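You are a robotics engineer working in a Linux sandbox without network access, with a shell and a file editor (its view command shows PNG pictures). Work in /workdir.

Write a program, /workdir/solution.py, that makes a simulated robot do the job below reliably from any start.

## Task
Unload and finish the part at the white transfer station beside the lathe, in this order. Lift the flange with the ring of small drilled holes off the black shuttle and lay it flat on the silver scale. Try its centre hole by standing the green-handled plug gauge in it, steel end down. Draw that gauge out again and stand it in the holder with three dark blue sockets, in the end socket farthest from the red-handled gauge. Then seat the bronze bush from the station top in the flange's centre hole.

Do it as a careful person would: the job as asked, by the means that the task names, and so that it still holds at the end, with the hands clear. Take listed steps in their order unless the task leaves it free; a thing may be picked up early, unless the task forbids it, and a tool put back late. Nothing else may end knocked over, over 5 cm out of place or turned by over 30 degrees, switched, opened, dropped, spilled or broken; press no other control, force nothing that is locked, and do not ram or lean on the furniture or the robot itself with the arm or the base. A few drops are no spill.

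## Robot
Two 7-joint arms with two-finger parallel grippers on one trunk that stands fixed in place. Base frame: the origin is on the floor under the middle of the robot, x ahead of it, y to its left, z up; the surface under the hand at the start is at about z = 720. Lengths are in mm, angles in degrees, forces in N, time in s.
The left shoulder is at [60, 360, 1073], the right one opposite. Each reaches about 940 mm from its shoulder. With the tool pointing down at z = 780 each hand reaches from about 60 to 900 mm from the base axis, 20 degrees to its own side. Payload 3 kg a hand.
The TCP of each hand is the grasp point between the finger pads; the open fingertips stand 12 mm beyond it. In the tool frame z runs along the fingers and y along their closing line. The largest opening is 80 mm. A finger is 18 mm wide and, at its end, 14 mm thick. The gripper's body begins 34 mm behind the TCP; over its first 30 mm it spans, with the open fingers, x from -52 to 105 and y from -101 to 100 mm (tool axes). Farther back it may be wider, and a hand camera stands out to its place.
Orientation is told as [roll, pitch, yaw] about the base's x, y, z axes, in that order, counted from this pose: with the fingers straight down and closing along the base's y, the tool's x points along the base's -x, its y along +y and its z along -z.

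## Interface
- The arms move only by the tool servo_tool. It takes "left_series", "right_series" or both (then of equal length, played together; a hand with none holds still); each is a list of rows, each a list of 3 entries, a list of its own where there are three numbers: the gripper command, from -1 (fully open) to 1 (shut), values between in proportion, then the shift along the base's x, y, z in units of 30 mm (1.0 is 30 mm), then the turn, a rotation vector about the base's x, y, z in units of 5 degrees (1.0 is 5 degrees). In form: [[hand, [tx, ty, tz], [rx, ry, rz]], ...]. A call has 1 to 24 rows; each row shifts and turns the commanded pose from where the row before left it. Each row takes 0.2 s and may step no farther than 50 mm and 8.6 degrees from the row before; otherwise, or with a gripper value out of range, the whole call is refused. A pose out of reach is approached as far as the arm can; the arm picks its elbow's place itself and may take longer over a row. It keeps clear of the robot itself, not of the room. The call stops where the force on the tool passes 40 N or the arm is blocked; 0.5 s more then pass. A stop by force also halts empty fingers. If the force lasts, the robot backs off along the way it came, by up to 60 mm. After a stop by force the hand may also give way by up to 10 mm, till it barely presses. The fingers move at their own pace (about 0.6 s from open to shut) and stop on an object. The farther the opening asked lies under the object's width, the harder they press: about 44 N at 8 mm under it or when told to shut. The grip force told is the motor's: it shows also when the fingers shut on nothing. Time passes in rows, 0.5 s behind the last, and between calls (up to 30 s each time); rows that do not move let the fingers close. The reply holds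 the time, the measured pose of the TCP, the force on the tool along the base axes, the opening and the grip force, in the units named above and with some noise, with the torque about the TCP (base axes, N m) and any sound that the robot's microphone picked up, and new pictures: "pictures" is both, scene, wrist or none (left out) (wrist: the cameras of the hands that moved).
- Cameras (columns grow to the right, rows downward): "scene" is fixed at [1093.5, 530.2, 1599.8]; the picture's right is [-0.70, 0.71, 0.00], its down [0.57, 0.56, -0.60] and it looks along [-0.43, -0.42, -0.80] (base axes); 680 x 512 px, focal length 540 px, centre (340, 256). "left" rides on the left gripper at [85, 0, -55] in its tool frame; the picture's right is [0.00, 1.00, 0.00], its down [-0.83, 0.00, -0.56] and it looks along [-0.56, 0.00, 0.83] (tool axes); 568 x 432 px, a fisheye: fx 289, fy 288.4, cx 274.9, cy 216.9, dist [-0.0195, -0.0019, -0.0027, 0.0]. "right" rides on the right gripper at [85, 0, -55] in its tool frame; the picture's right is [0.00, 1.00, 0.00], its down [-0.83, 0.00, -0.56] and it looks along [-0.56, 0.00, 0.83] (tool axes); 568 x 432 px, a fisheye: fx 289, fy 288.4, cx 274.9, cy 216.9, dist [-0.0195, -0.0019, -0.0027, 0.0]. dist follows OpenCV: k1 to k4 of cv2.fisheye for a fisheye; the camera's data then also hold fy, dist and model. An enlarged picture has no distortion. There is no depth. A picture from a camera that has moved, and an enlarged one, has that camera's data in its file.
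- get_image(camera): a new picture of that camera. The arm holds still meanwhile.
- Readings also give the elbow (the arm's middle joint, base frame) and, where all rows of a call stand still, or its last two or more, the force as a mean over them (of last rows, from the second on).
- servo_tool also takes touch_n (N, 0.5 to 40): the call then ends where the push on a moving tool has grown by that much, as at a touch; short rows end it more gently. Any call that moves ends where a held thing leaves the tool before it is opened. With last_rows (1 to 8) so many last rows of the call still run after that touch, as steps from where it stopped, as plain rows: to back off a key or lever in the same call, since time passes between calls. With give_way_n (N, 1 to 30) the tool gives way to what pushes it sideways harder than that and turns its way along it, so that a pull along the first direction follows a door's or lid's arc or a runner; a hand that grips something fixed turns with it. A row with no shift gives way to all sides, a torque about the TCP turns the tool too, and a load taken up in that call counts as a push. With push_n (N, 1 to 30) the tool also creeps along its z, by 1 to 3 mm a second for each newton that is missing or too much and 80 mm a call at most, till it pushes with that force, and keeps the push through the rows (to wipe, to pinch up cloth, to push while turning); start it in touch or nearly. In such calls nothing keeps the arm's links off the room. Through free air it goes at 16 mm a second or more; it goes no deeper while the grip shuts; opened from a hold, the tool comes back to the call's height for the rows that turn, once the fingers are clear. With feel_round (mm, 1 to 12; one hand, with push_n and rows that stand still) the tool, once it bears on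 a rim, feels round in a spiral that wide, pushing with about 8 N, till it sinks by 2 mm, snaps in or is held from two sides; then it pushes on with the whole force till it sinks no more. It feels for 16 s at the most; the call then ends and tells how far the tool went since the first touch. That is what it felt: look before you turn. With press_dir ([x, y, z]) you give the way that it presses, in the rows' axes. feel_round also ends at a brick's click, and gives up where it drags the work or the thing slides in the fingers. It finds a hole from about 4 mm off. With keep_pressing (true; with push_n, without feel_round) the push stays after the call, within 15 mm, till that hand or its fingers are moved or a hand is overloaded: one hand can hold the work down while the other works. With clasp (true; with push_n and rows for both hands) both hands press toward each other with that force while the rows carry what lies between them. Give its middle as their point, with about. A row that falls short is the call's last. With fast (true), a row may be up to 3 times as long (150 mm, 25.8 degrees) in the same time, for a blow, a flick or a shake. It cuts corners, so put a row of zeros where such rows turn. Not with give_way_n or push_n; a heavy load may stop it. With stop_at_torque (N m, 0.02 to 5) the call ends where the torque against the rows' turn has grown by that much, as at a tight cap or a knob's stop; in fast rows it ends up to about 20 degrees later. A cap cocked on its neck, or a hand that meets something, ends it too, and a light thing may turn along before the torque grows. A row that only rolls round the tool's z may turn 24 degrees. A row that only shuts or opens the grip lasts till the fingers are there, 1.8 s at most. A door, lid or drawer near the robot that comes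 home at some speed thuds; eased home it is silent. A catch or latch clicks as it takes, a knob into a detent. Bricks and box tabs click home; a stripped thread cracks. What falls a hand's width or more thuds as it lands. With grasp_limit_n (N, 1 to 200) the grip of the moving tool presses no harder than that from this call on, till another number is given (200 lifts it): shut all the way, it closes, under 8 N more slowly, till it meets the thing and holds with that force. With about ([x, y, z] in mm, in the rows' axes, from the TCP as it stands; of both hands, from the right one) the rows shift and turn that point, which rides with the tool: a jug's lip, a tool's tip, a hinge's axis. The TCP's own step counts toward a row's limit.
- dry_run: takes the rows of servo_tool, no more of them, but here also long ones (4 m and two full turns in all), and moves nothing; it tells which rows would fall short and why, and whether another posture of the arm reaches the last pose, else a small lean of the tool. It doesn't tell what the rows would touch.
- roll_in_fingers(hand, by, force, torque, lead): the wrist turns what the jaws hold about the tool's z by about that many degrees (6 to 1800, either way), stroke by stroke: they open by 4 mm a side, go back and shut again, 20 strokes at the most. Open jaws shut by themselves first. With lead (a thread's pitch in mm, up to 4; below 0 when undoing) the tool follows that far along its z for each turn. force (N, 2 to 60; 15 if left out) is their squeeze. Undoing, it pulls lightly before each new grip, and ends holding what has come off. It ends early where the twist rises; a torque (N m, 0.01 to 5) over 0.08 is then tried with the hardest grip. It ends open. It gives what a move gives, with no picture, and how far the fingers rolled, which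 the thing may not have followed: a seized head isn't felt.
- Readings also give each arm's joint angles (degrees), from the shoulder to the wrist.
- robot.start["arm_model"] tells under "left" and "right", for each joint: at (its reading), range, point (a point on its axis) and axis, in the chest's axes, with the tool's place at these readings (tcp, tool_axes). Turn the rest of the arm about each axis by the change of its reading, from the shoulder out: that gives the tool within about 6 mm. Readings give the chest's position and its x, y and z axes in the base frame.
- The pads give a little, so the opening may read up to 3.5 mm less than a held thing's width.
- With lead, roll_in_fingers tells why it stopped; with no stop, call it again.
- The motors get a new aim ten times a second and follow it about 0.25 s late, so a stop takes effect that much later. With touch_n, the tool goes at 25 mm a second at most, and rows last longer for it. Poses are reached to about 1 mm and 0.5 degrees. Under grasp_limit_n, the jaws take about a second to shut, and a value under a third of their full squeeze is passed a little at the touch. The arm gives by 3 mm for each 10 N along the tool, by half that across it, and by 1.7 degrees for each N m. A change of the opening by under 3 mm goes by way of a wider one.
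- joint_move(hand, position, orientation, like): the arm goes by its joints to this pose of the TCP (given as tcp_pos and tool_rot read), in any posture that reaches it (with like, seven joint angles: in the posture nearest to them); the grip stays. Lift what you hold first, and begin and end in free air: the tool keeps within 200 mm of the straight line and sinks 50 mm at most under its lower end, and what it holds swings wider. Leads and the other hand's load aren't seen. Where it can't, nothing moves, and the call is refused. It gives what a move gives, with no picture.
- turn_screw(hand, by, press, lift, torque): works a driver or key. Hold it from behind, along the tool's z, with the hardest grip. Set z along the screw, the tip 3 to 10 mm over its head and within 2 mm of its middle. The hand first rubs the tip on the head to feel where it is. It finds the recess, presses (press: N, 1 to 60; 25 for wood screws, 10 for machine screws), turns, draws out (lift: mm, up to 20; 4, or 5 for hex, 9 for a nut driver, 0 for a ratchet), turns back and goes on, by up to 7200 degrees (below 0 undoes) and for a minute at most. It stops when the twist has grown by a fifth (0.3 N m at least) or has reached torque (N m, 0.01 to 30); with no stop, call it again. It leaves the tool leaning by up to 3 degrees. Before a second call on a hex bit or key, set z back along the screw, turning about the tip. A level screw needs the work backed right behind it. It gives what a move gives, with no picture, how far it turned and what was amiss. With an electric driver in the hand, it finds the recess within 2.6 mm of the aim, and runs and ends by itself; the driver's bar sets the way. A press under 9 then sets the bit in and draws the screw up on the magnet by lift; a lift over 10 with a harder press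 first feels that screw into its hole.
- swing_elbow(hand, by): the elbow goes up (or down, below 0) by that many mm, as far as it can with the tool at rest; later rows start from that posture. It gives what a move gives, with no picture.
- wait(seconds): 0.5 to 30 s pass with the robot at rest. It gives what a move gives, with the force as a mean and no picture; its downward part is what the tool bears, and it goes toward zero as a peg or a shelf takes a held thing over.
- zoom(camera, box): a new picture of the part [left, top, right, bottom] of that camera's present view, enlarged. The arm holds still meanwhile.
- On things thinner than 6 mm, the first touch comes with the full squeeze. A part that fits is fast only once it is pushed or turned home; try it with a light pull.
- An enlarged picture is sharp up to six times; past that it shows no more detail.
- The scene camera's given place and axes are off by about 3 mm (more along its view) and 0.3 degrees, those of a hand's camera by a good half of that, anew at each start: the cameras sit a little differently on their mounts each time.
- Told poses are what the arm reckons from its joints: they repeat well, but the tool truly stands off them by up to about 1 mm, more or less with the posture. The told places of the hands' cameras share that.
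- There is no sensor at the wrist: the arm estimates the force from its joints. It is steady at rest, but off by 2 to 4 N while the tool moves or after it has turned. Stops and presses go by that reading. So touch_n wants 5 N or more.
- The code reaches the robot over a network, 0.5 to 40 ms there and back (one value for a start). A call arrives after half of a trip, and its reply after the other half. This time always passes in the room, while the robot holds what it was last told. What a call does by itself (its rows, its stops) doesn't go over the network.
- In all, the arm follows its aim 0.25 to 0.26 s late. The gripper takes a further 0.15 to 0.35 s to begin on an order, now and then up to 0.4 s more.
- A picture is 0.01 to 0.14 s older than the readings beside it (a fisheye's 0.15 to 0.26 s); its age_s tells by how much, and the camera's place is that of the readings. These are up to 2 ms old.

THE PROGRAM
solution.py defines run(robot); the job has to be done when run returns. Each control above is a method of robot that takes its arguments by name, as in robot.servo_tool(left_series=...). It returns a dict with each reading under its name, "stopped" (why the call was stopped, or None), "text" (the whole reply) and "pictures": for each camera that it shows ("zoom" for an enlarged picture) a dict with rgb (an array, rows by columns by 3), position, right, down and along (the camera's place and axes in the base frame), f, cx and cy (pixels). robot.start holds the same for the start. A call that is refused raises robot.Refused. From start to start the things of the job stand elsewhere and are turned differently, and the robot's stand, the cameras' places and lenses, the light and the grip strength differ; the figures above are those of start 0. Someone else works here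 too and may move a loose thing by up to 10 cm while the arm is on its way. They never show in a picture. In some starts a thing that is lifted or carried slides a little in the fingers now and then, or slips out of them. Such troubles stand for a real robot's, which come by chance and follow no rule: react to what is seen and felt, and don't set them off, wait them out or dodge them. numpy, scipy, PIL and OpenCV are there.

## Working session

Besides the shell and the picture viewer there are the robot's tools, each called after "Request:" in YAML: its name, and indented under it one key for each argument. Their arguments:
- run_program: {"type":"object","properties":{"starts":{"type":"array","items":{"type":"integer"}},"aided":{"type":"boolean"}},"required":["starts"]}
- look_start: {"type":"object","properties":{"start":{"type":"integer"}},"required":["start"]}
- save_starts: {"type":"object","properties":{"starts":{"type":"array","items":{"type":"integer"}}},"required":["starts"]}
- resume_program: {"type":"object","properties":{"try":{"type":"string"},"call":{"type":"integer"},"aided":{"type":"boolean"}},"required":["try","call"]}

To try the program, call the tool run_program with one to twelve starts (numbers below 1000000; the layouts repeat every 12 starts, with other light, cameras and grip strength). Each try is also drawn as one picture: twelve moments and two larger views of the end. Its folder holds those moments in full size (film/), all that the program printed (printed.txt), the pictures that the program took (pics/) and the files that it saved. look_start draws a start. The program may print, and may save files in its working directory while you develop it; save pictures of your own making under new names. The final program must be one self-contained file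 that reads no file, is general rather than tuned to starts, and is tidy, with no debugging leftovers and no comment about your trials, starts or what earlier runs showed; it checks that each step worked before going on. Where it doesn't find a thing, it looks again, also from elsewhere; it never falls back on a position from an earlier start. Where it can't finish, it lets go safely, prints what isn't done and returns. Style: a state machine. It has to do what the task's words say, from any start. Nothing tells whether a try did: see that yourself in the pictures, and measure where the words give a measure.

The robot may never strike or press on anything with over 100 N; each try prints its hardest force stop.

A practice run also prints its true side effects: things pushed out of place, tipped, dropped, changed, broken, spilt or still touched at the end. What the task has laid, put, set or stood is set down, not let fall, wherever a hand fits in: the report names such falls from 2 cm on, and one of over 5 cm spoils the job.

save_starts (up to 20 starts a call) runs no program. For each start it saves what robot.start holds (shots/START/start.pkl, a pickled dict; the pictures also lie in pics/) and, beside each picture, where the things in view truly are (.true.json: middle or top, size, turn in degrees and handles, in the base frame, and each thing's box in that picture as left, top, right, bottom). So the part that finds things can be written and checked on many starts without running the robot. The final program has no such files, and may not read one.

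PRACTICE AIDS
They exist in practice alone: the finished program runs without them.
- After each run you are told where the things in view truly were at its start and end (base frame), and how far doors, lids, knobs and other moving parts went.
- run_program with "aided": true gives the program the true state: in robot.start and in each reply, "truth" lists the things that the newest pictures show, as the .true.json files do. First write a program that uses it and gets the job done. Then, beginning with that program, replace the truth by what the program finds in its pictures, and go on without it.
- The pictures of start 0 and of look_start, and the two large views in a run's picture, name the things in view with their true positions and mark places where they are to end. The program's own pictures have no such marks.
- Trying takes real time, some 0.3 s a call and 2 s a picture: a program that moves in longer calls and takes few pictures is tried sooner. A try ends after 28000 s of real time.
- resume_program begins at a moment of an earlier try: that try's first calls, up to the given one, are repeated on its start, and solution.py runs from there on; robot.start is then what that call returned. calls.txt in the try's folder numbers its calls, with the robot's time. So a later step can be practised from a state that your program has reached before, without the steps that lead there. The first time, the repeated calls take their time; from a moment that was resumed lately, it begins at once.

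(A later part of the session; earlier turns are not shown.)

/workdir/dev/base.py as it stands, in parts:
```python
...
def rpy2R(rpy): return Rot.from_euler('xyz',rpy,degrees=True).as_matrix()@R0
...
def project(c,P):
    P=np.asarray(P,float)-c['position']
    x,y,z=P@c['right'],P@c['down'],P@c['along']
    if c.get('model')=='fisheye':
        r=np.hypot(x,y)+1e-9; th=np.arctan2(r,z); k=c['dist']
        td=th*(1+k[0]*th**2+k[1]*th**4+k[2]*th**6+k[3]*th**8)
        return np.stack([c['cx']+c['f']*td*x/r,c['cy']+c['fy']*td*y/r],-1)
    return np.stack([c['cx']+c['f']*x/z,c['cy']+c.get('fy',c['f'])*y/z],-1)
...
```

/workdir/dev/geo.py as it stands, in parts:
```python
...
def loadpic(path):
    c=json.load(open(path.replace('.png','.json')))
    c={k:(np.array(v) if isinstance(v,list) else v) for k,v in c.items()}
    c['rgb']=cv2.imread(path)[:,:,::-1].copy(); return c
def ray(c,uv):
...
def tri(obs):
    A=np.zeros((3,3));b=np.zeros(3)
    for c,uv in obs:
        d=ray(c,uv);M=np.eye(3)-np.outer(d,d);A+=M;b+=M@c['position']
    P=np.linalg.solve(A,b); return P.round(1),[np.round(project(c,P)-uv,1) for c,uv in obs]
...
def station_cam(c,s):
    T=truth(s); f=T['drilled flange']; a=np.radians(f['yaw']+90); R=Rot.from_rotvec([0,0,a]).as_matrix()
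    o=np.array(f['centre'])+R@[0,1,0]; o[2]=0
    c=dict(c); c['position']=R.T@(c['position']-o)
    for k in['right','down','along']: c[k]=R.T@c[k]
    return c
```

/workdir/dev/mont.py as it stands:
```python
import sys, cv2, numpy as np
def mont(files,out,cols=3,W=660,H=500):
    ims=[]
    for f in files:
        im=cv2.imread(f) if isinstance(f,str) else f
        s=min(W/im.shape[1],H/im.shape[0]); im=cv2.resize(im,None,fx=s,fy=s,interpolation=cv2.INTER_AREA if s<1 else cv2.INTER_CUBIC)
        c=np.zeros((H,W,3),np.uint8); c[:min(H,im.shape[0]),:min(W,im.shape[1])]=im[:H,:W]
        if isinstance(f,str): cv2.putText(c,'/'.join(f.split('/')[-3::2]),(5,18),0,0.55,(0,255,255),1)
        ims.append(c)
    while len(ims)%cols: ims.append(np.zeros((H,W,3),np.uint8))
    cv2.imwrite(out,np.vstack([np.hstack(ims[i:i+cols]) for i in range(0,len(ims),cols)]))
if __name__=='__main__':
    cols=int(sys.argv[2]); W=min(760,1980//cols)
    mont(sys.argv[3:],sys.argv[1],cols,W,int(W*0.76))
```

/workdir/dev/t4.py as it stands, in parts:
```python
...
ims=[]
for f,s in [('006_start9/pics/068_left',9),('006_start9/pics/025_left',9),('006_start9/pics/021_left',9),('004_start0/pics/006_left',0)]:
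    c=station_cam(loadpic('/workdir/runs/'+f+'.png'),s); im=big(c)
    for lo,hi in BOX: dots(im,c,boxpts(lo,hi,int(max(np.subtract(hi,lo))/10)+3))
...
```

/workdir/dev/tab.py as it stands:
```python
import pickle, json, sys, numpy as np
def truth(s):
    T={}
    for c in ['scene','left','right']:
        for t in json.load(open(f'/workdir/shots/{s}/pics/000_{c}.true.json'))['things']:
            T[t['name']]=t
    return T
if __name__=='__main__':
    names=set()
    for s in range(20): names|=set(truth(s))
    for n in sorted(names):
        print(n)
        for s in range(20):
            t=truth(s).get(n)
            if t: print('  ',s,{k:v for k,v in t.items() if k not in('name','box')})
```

View /workdir/dev/a.png

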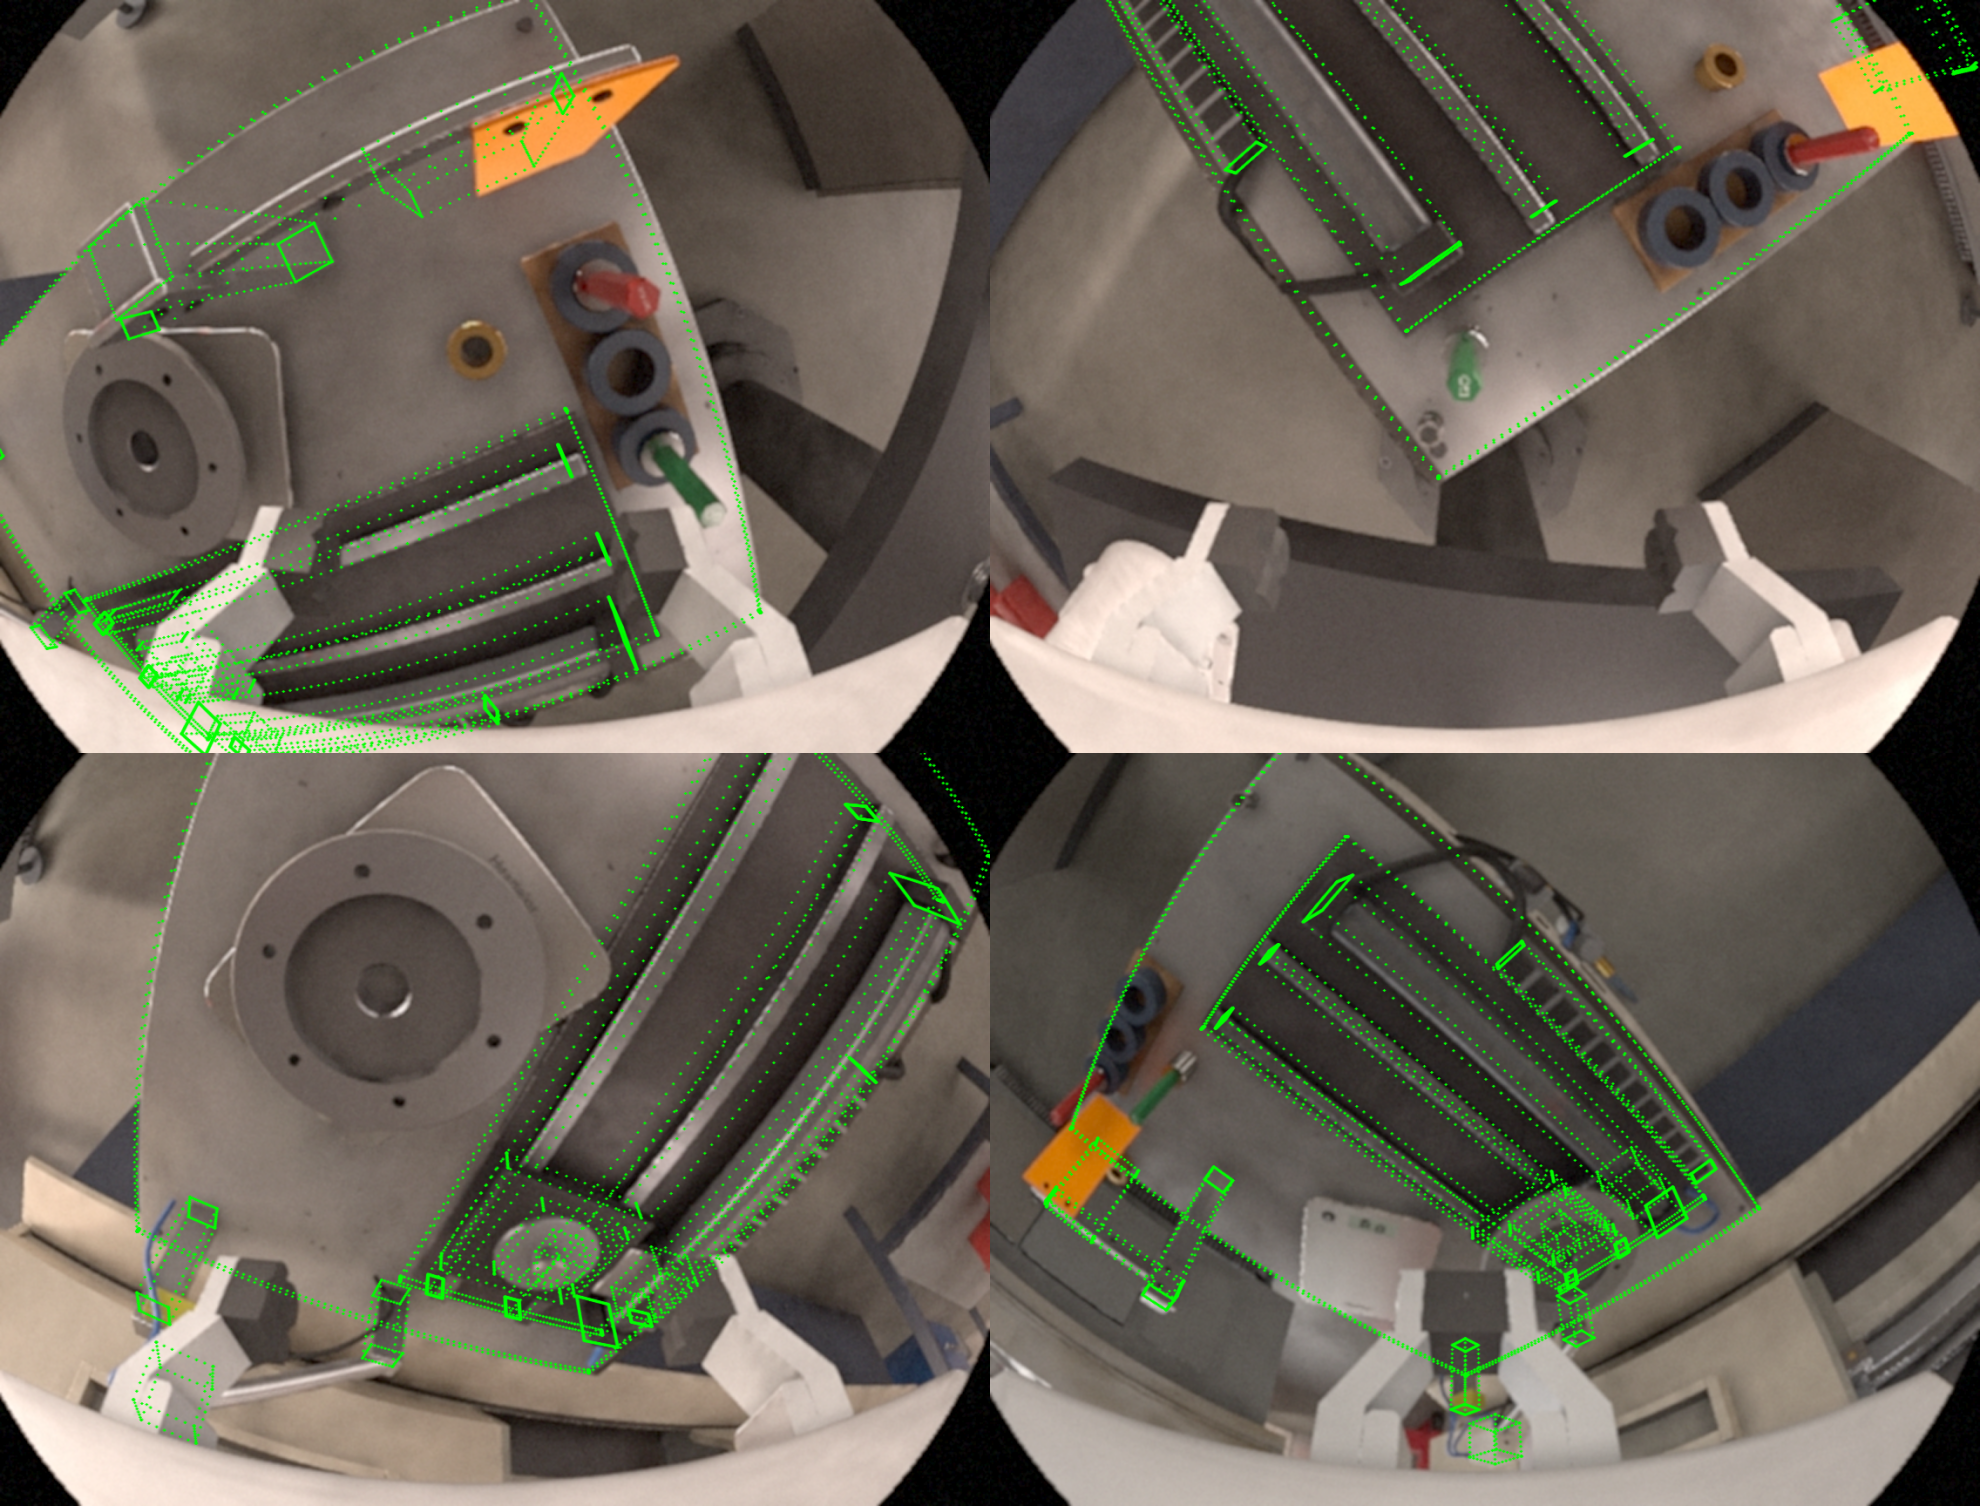

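View /workdir/dev/b.png

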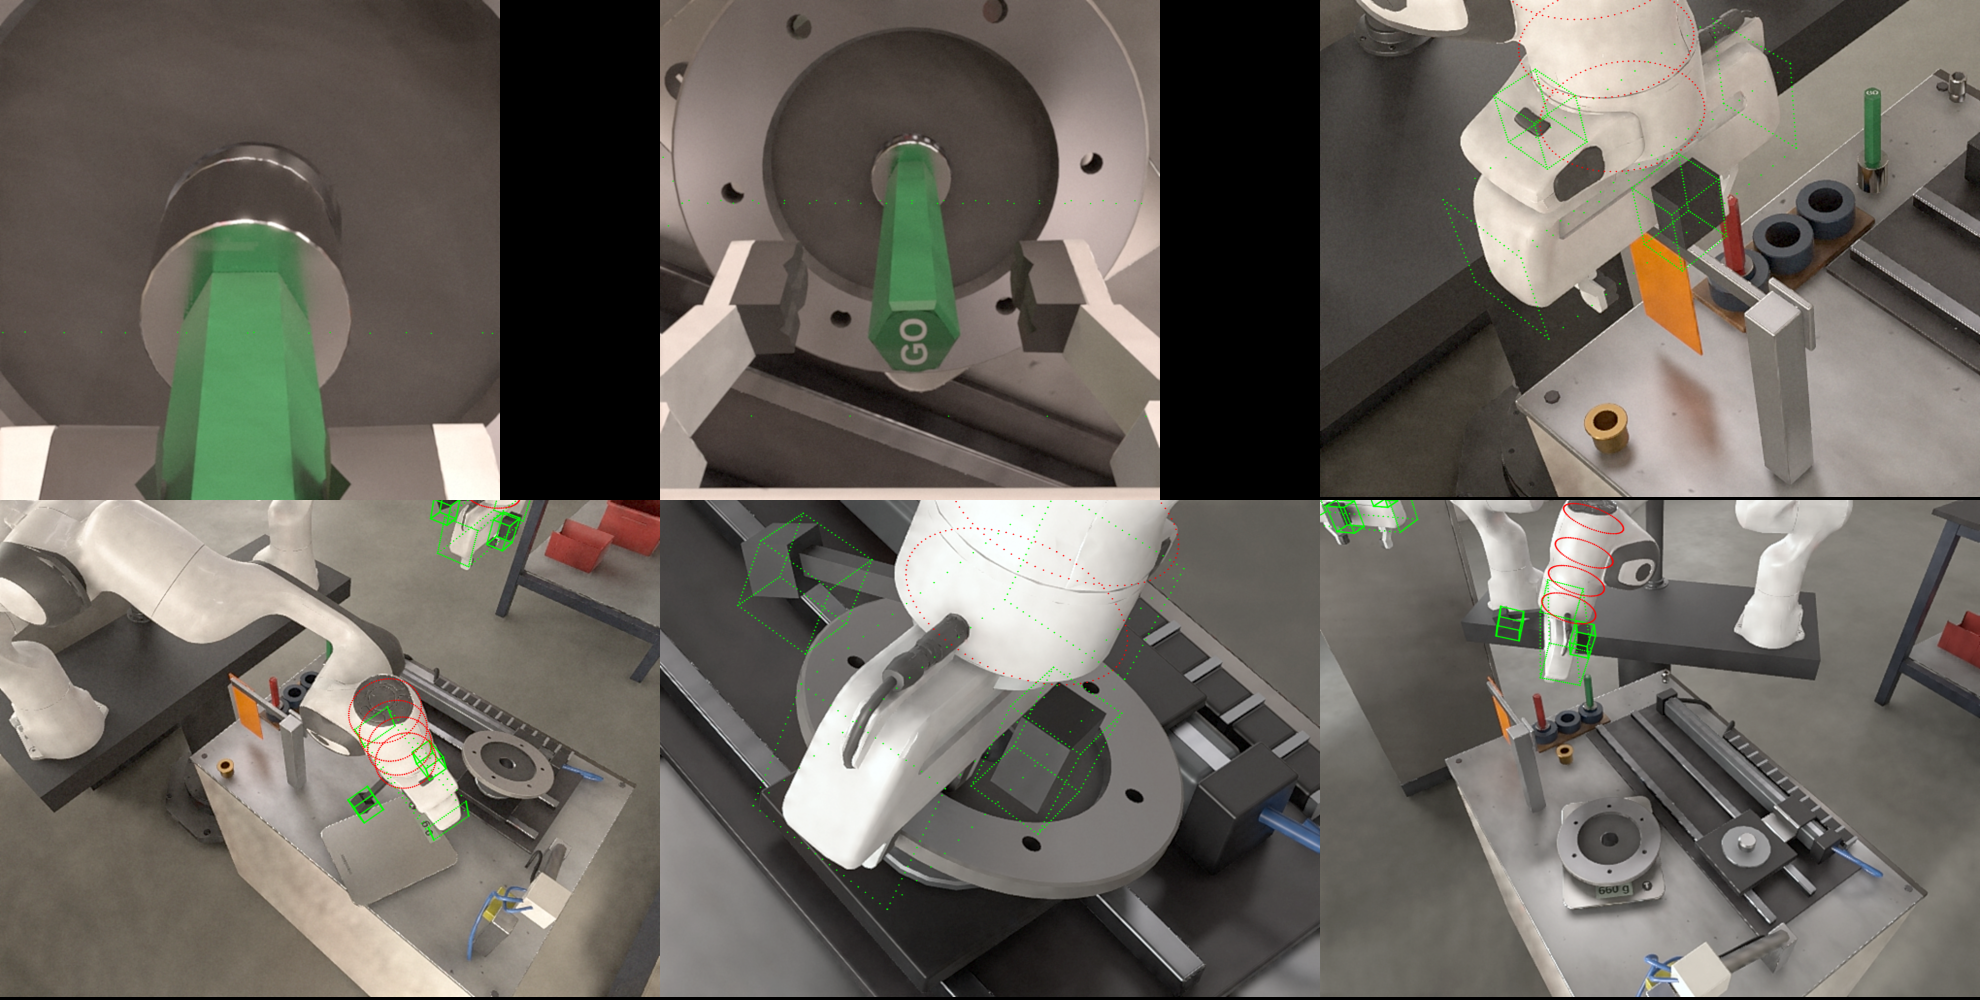

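```bash
cd /workdir/dev; cat > t5.py <<'E'
from geo import *
C=[station_cam(loadpic('/workdir/runs/'+f+'.png'),s) for f,s in [('006_start9/pics/068_left',9),('006_start9/pics/025_left',9),('006_start9/pics/021_left',9),('004_start0/pics/006_left',0)]]
def T(name,*pts):
    obs=[]
    for u,v in pts:
        i=(u>990)+2*(v>753); obs.append((C[i],np.array([u%990,v%753])/1.743))
    print(name,*tri(obs))
T('plate top post end',(472,122),(1075,1222))
T('plate top far',(678,57),(1023,1178))
T('plate bot post',(478,195),(1141,1127),(1818,72))
T('plate bot far',(585,158),(1093,1095))
T('base corner',(566,409),(1677,148),(1202,1029))
T('base corner2',(1408,336),(1345,836))
T('socket top',(1429,430),(1243,297))
ims=[]
def ortho(c,z,x0,x1,y0,y1,k):
    X,Y=np.meshgrid(np.arange(x0,x1,1/k),np.arange(y1,y0,-1/k)); P=np.stack([X,Y,X*0+z],-1)
    uv=project(c,P).astype(np.float32)-0.5
    im=cv2.remap(c['rgb'][:,:,::-1],uv[...,0],uv[...,1],cv2.INTER_CUBIC); im=(255*(im/255.)**0.6).astype(np.uint8)
    st=20 if k<6 else 10
    for x in range(x0,x1,st):
        for y in range(y0,y1+1,st): cv2.drawMarker(im,(int((x-x0)*k),int((y1-y)*k)),(0,255,255),0,5)
        cv2.putText(im,str(x),(int((x-x0)*k)-12,im.shape[0]-5),0,0.4,(0,255,255))
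    for y in range(y0,y1,st): cv2.putText(im,str(y),(0,int((y1-y)*k)+4),0,0.4,(0,255,255))
    cv2.putText(im,'z=%g'%z,(50,20),0,0.6,(0,0,255),2)
    return im
if __name__=='__main__':
    c=station_cam(loadpic('/workdir/runs/005_start9/pics/046_left.png'),9)
    ims.append(ortho(c,758,-100,120,-100,140,2.7))
    c=station_cam(loadpic('/workdir/runs/002_start8/pics/008_zoom.png'),8)
    ims.append(ortho(c,758,-100,120,-100,140,2.7))
    ims.append(ortho(C[1],744,-460,-220,-100,140,2.7))
    ims.append(ortho(C[0],744,-460,-220,-100,140,2.7))
    c=loadpic('/workdir/runs/006_start9/pics/069_zoom.png'); ims.append(ortho(c,748,573,633,-77,-17,11))
    c=station_cam(loadpic('/workdir/runs/006_start9/pics/059_left.png'),9); ims.append(ortho(c,753,-560,-400,-200,-20,3.6))
    mont(ims,'a.png',3,660,660)
E
python3 t5.py
```

```text
plate top post end [-436.3 -252.3  903.6] [array([-6.8,  2.3]), array([-1.6, -1.2])]
plate top far [-506.5 -248.8  906.7] [array([-3.8,  1.6]), array([-1.2, -0.3])]
plate bot post [-438.6 -248.2  749.4] [array([-1.4,  0.2]), array([-1. ,  0.1]), array([-1. ,  0.3])]
plate bot far [-506.5 -242.   762. ] [array([ 0.9, -0.3]), array([0.4, 0.2])]
base corner [-434.9  -95.5  724.8] [array([-0.2,  0.2]), array([ 0.5, -0.5]), array([ 0. , -0.6])]
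base corner2 [-437.2  145.5  726.4] [array([-0.4, -1.3]), array([-0.5, -0.9])]
socket top [-417.4   82.5 1070.6] [array([ 23.1, -29.8]), array([129.8,  46.5])]
```

View /workdir/dev/a.png

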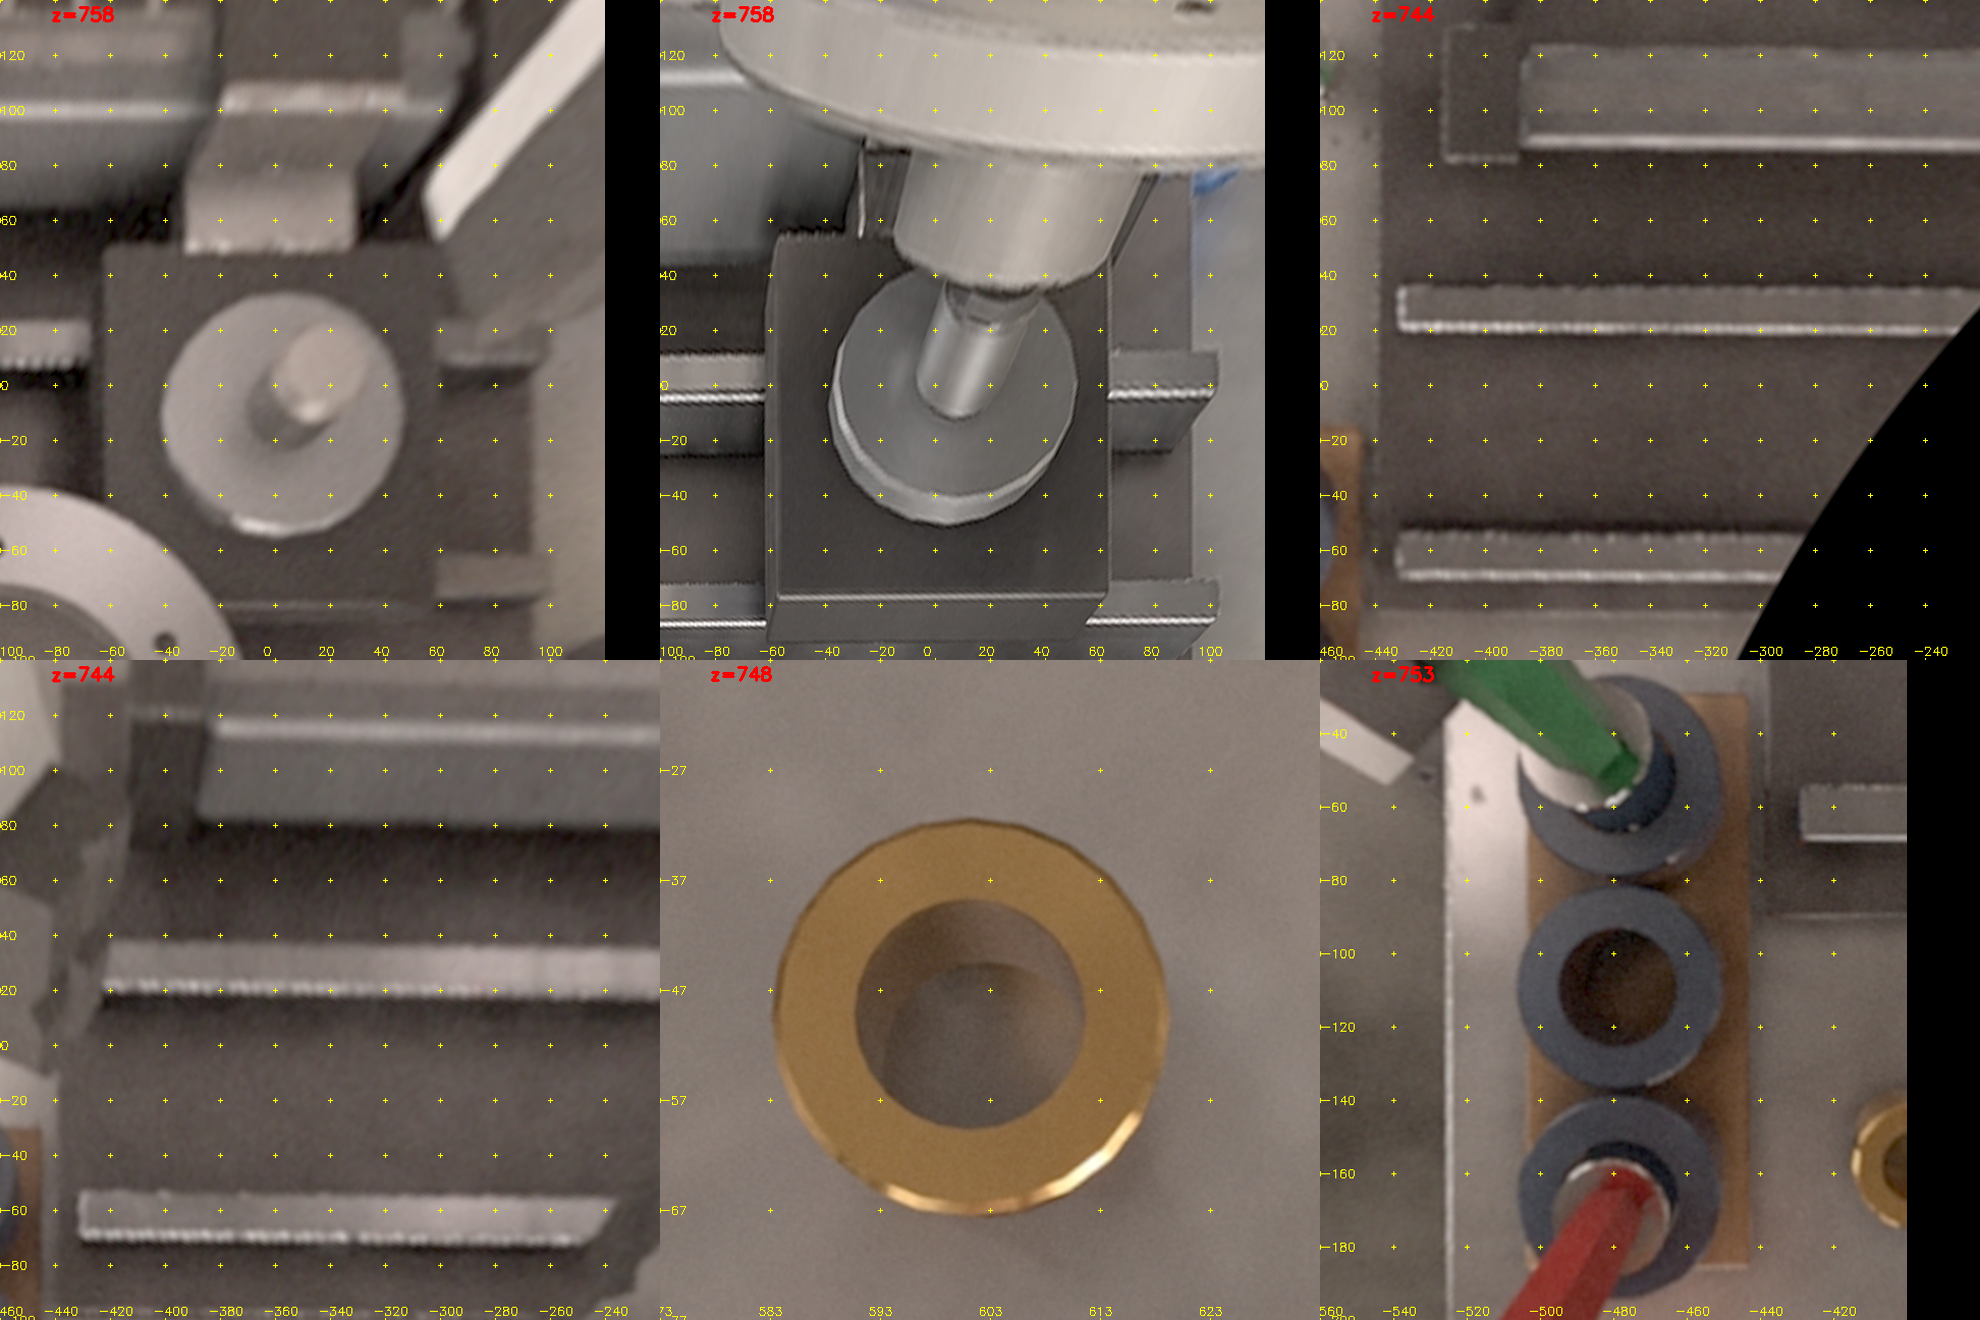

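```bash
cd /workdir/dev; cat > t6.py <<'E'
from geo import *
p='/workdir/runs/'
for a,b in [('004_start0/pics/006_left','004_start0/pics/007_zoom'),('002_start8/pics/017_left','002_start8/pics/018_zoom'),('002_start8/pics/007_right','002_start8/pics/008_zoom'),('006_start9/pics/068_left','006_start9/pics/069_zoom'),('006_start9/pics/034_left','006_start9/pics/035_zoom'),('002_start8/pics/000_scene','002_start8/pics/001_zoom')]:
    A=loadpic(p+a+'.png'); Z=loadpic(p+b+'.png'); H,W=Z['rgb'].shape[:2]
    uv=np.stack(np.meshgrid(np.arange(W),np.arange(H)),-1)+0.5
    q=project(A,A['position']+100*ray(Z,uv)).astype(np.float32)-0.5
    g=lambda c: cv2.cvtColor(c['rgb'],cv2.COLOR_RGB2GRAY).astype(np.float32)
    w=cv2.remap(g(A),q[...,0],q[...,1],cv2.INTER_CUBIC); k=Z['f']/A['f']
    _,M=cv2.findTransformECC(cv2.GaussianBlur(g(Z),(0,0),k*0.6),w,np.eye(2,3,dtype=np.float32),cv2.MOTION_AFFINE)
    print(a,round(k,2),(M@[W/2,H/2,1]-[W/2,H/2])/k,M[:,:2].round(4).ravel())
ims=[]
for s,h in [(0,'left'),(1,'right'),(2,'left'),(3,'right'),(5,'left'),(13,'right')]:
    c=loadpic(f'/workdir/shots/{s}/pics/000_{h}.png')
    im=c['rgb'][275:375,:,::-1]; im=np.hstack([im[:,95:185],im[:,365:455]])
    ims.append(cv2.resize(im,None,fx=5.5,fy=5.5,interpolation=cv2.INTER_CUBIC))
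mont(ims,'a.png',3,660,367)
L=pickle.load(open(p+'004_start0/log.pkl','rb'))
def toolcam(e,dy=0):
    _,_,c,rd,_=e; c=dict(c); R=rpy2R(rd['left_tool_rot']); c['position']=R.T@(c['position']-rd['left_tcp_pos'])-[0,dy,0]
    for k in ['right','down','along']: c[k]=R.T@c[k]
    return c
k=568/500
c0=toolcam(L[1]); c1=toolcam(L[2],40); c2=toolcam(L[3],-40); print(c0['position'],c1['position'])
for n,a,b in [('tip pad/metal',(984,84),(1522,105)),('root pad/metal',(994,233),(1579,218)),('back far',(970,345),(1524,304)),('back near',(978,234),(1569,220))]:
    print(n,*tri([(c0,(np.array(a)-[660,0])*k),(c1,(np.array(b)-[1320,0])*k)]))
E
python3 t6.py
```

```text
004_start0/pics/006_left 4.12 [-0.23238033 -0.18902228] [ 9.9690e-01 -2.0000e-04 -5.5000e-03  1.0037e+00]
002_start8/pics/017_left 1.84 [-0.26974296 -0.18984421] [1.0000e+00 1.0000e-04 5.0000e-04 1.0005e+00]
002_start8/pics/007_right 1.68 [-0.03869593 -0.19363639] [ 1.0005e+00 -2.0000e-04  8.0000e-04  1.0004e+00]
006_start9/pics/068_left 5.23 [-0.90803472 -0.8168162 ] [ 1.0139 -0.0162  0.046   1.0217]
006_start9/pics/034_left 1.44 [-0.30939719 -2.87674089] [0.98   0.0012 0.0072 0.9281]
002_start8/pics/000_scene 4.27 [-0.04593677  0.09456785] [ 1.0010e+00 -1.2000e-03 -4.0000e-04  1.0004e+00]
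[ 84.4  -0.8 -54.2] [ 84.4 -40.8 -54.2]
tip pad/metal [ 6.9  6.9 10.4] [array([0.2, 0.9]), array([-0.1, -0.7])]
root pad/metal [ 7.1  6.7 -4.8] [array([0.2, 1.1]), array([-0.1, -0.8])]
back far [-9.6  5.3 -5.1] [array([0.2, 2. ]), array([-0.3, -1.5])]
back near [ 7.4  5.4 -5.1] [array([0.2, 2.1]), array([-0.3, -1.5])]
```

View /workdir/dev/a.png

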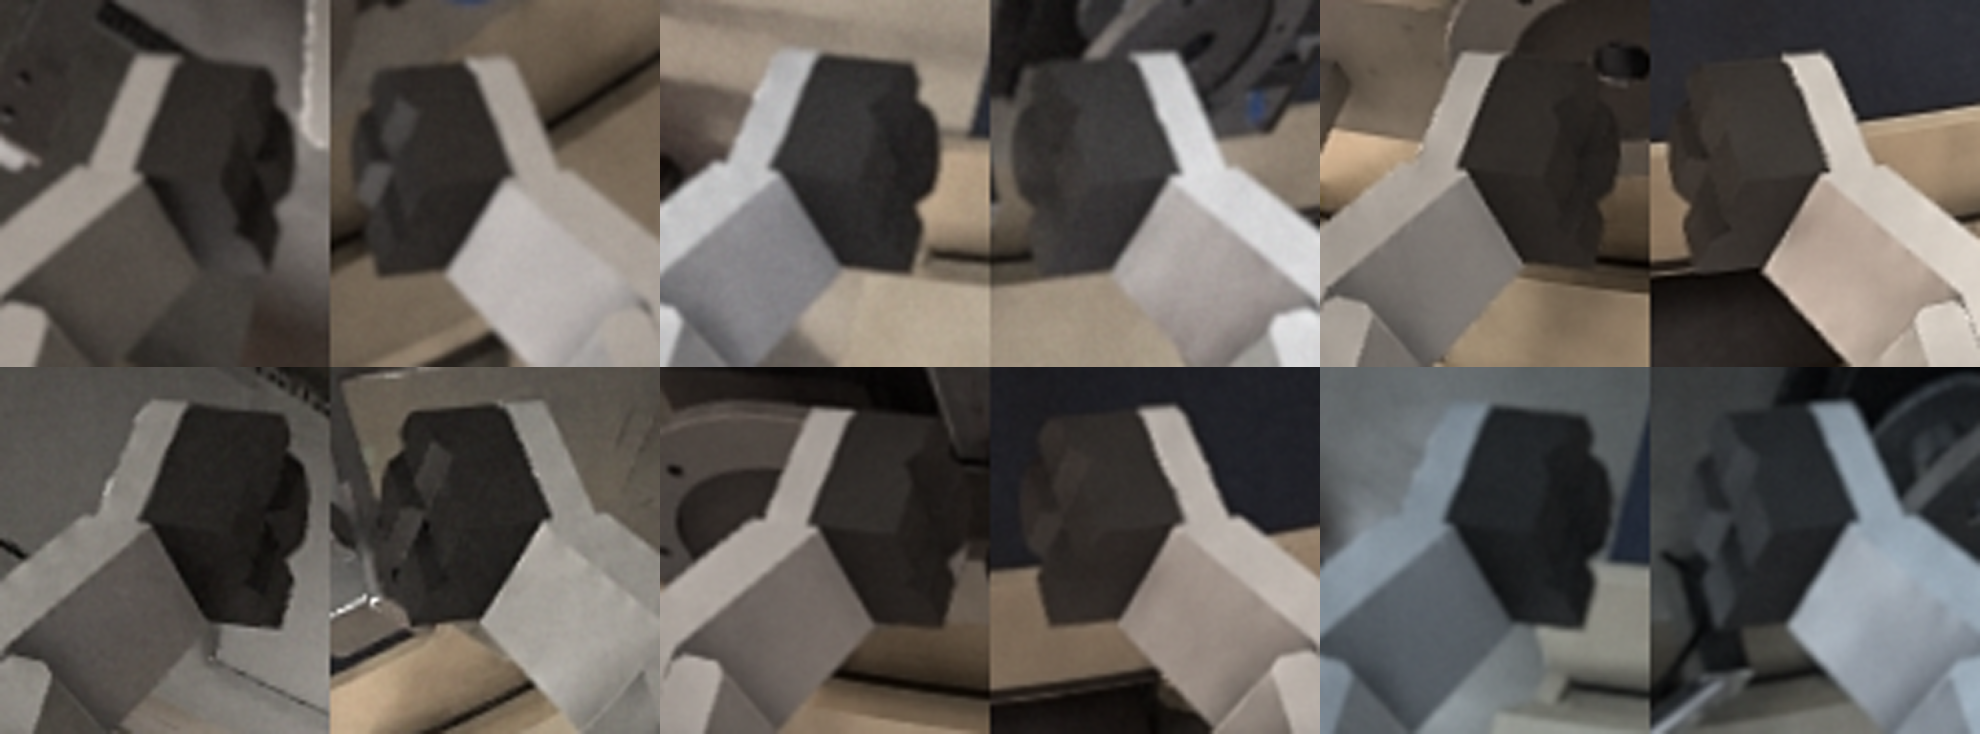

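```bash
cd /workdir/dev; cat > t7.py <<'E'
from geo import *
ref=None
for s in range(20):
    d=pickle.load(open(f'/workdir/shots/{s}/start.pkl','rb'))
    for h in ['left','right']:
        c=d['pictures'][h]; R=rpy2R(d[h+'_tool_rot']); pos=R.T@(c['position']-d[h+'_tcp_pos']); al=R.T@c['along']; ri=R.T@c['right']
        g=cv2.cvtColor(c['rgb'],cv2.COLOR_RGB2GRAY).astype(np.float32)
        out=[]
        for (u,v),(nx,ny) in [((124,296),(0.93,0.37)),((394,296),(0.93,-0.37)),((126,316),(0.85,-0.5)),((392,316),(0.85,0.5))]:
            t=np.arange(-4,4.01,0.1); a=np.arange(-6,7)[:,None]
            pr=cv2.remap(g,(u+t*nx-a*ny).astype(np.float32),(v+t*ny+a*nx).astype(np.float32),cv2.INTER_CUBIC).mean(0)
            w=np.abs(np.gradient(pr))**3; out.append((t*w).sum()/w.sum())
        print(s,h,pos.round(1),np.degrees([np.arctan2(-al[0],al[2]),al[1],ri[0]]).round(2),np.round(out,1),c['f'],c['fy'],c['cx'],c['cy'])
E
python3 t7.py
```

```text
0 left [ 84.4  -0.8 -54.1] [3.427e+01 5.000e-02 1.000e-02] [ 3.7 -1.1  0.1  0.7] 289.0 288.4 274.9 216.9
0 right [ 85.4  -0.5 -54.1] [ 3.423e+01  4.000e-02 -2.000e-02] [-2.8  0.6 -2.7  0.4] 289.0 288.4 274.9 216.9
1 left [ 86.2  -0.2 -54.4] [34.29  0.04 -0.09] [ 0.3  0.1 -1.  -2.4] 289.0 288.4 274.9 216.9
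1 right [ 85.4   0.6 -53.8] [ 3.431e+01  1.000e-01 -3.000e-02] [-1.6 -0.8 -2.1 -2.9] 289.0 288.4 274.9 216.9
2 left [ 85.8   0.3 -54.4] [ 3.417e+01 -5.000e-02 -1.000e-02] [ 3.3  1.1  1.1 -0.3] 289.0 288.4 274.9 216.9
2 right [ 85.2   0.1 -54.4] [ 3.422e+01 -5.000e-02  1.000e-02] [ 2.9 -3.1  3.4 -2.1] 289.0 288.4 274.9 216.9
3 left [ 86.1   0.3 -54.5] [3.418e+01 3.000e-02 4.000e-02] [ 1.2 -3.3  1.4 -3.3] 289.0 288.4 274.9 216.9
3 right [ 85.2   0.6 -54.3] [ 3.416e+01  2.000e-02 -0.000e+00] [ 3.9  0.2 -1.5 -1.5] 289.0 288.4 274.9 216.9
4 left [ 86.   -0.9 -54.2] [34.18  0.04 -0.06] [ 1.3  3.2 -1.7  0.2] 289.0 288.4 274.9 216.9
4 right [ 85.5  -0.2 -54.1] [ 3.416e+01  6.000e-02 -1.000e-02] [ 3.4 -0.3  2.4  0.9] 289.0 288.4 274.9 216.9
5 left [ 84.9  -1.  -54.3] [ 3.423e+01 -7.000e-02 -2.000e-02] [ 2.4 -1.2 -0.9  1.7] 289.0 288.4 274.9 216.9
5 right [ 85.5  -0.5 -54. ] [3.42e+01 1.00e-02 5.00e-02] [ 1.2 -0.3  1.   0.9] 289.0 288.4 274.9 216.9
6 left [ 85.3   0.6 -54.5] [34.32  0.07 -0.05] [ 2.9 -0.1  3.1 -2.5] 289.0 288.4 274.9 216.9
6 right [ 84.7   0.2 -54.3] [34.21  0.06  0.  ] [ 0.5 -1.7  2.1 -3.5] 289.0 288.4 274.9 216.9
7 left [ 85.8   0.1 -54.2] [34.27  0.1   0.08] [ 2.3  0.6  1.5 -3.5] 289.0 288.4 274.9 216.9
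7 right [ 85.3   0.3 -54.2] [34.32  0.07  0.  ] [ 1.1  0.6  0.  -3.6] 289.0 288.4 274.9 216.9
8 left [ 84.6   1.  -54.5] [ 3.418e+01 -2.000e-02  2.000e-02] [-1.6 -1.4  0.8 -1.3] 289.0 288.4 274.9 216.9
8 right [ 84.7   0.1 -54.3] [ 3.414e+01  1.000e-02 -3.000e-02] [ 3.7  2.2  1.5 -3.5] 289.0 288.4 274.9 216.9
9 left [ 85.9  -0.6 -54.1] [3.423e+01 2.000e-02 9.000e-02] [-2.8 -3.3 -2.5 -2.5] 289.0 288.4 274.9 216.9
9 right [ 85.5   0.2 -54.2] [34.2   0.    0.05] [-1.8  0.  -2.1 -3.8] 289.0 288.4 274.9 216.9
10 left [ 84.5   0.5 -54.5] [ 3.419e+01 -6.000e-02  1.000e-02] [ 0.6  1.  -0.6 -1.1] 289.0 288.4 274.9 216.9
10 right [ 84.6  -0.1 -54.1] [ 3.417e+01 -7.000e-02 -3.000e-02] [-1.6  0.6  0.2 -1.3] 289.0 288.4 274.9 216.9
11 left [ 84.9  -0.8 -54.3] [34.24 -0.07 -0.07] [ 3.6 -0.5 -0.2 -0.5] 289.0 288.4 274.9 216.9
11 right [ 85.   -0.2 -54.5] [34.14 -0.1  -0.06] [ 3.1 -0.3  1.5 -0.9] 289.0 288.4 274.9 216.9
12 left [ 84.   -0.4 -54.1] [ 3.426e+01 -4.000e-02 -3.000e-02] [ 0.8 -2.6  1.6 -3.5] 289.0 288.4 274.9 216.9
12 right [ 84.7   0.1 -54.1] [ 3.425e+01 -6.000e-02 -3.000e-02] [ 1.7  0.2  0.3 -2.5] 289.0 288.4 274.9 216.9
13 left [ 85.3   0.7 -54.4] [ 3.424e+01 -3.000e-02 -3.000e-02] [ 1.9  1.5  1.4 -1.5] 289.0 288.4 274.9 216.9
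13 right [ 85.1   0.4 -54.1] [ 3.425e+01 -3.000e-02 -3.000e-02] [-0.2 -2.9  2.9 -3. ] 289.0 288.4 274.9 216.9
14 left [ 84.9  -0.8 -54.4] [ 3.424e+01 -3.000e-02  0.000e+00] [-3.1  2.1 -1.  -2.3] 289.0 288.4 274.9 216.9
14 right [ 85.2  -0.2 -54.3] [ 3.419e+01 -2.000e-02  3.000e-02] [-0.   0.1 -0.8 -0.4] 289.0 288.4 274.9 216.9
15 left [ 85.7   1.  -54.3] [34.24 -0.13 -0.04] [ 3.5 -0.7 -2.7  0.4] 289.0 288.4 274.9 216.9
15 right [ 84.9   0.7 -54.1] [ 3.417e+01 -1.200e-01 -3.000e-02] [ 0.4  0.4  0.3 -0.7] 289.0 288.4 274.9 216.9
16 left [ 85.    1.1 -54.3] [ 3.417e+01 -1.000e-02  1.000e-02] [ 0.9 -2.4  3.5 -2.5] 289.0 288.4 274.9 216.9
16 right [ 84.9   0.3 -54. ] [3.418e+01 2.000e-02 4.000e-02] [-0.   0.6  0.3 -0.3] 289.0 288.4 274.9 216.9
17 left [ 84.6   1.1 -54.3] [ 3.426e+01 -1.000e-02 -5.000e-02] [ 3.8 -3.5 -1.5  1.1] 289.0 288.4 274.9 216.9
17 right [ 84.5  -0.  -54.2] [ 3.421e+01 -2.000e-02 -7.000e-02] [ 3.9 -0.4 -0.2 -0.9] 289.0 288.4 274.9 216.9
18 left [ 84.9  -0.6 -54.3] [3.424e+01 7.000e-02 2.000e-02] [3.  0.1 2.3 0.8] 289.0 288.4 274.9 216.9
18 right [ 85.1  -0.4 -54.3] [ 3.425e+01  2.000e-02 -3.000e-02] [ 0.8 -1.  -0.8 -3.7] 289.0 288.4 274.9 216.9
19 left [ 84.1   0.5 -54.3] [34.19 -0.   -0.  ] [ 1.6 -0.4  2.6 -1.5] 289.0 288.4 274.9 216.9
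19 right [ 84.9  -0.1 -54.4] [ 3.423e+01 -3.000e-02 -1.000e-02] [ 0.8 -2.1  3.6  0.7] 289.0 288.4 274.9 216.9
```

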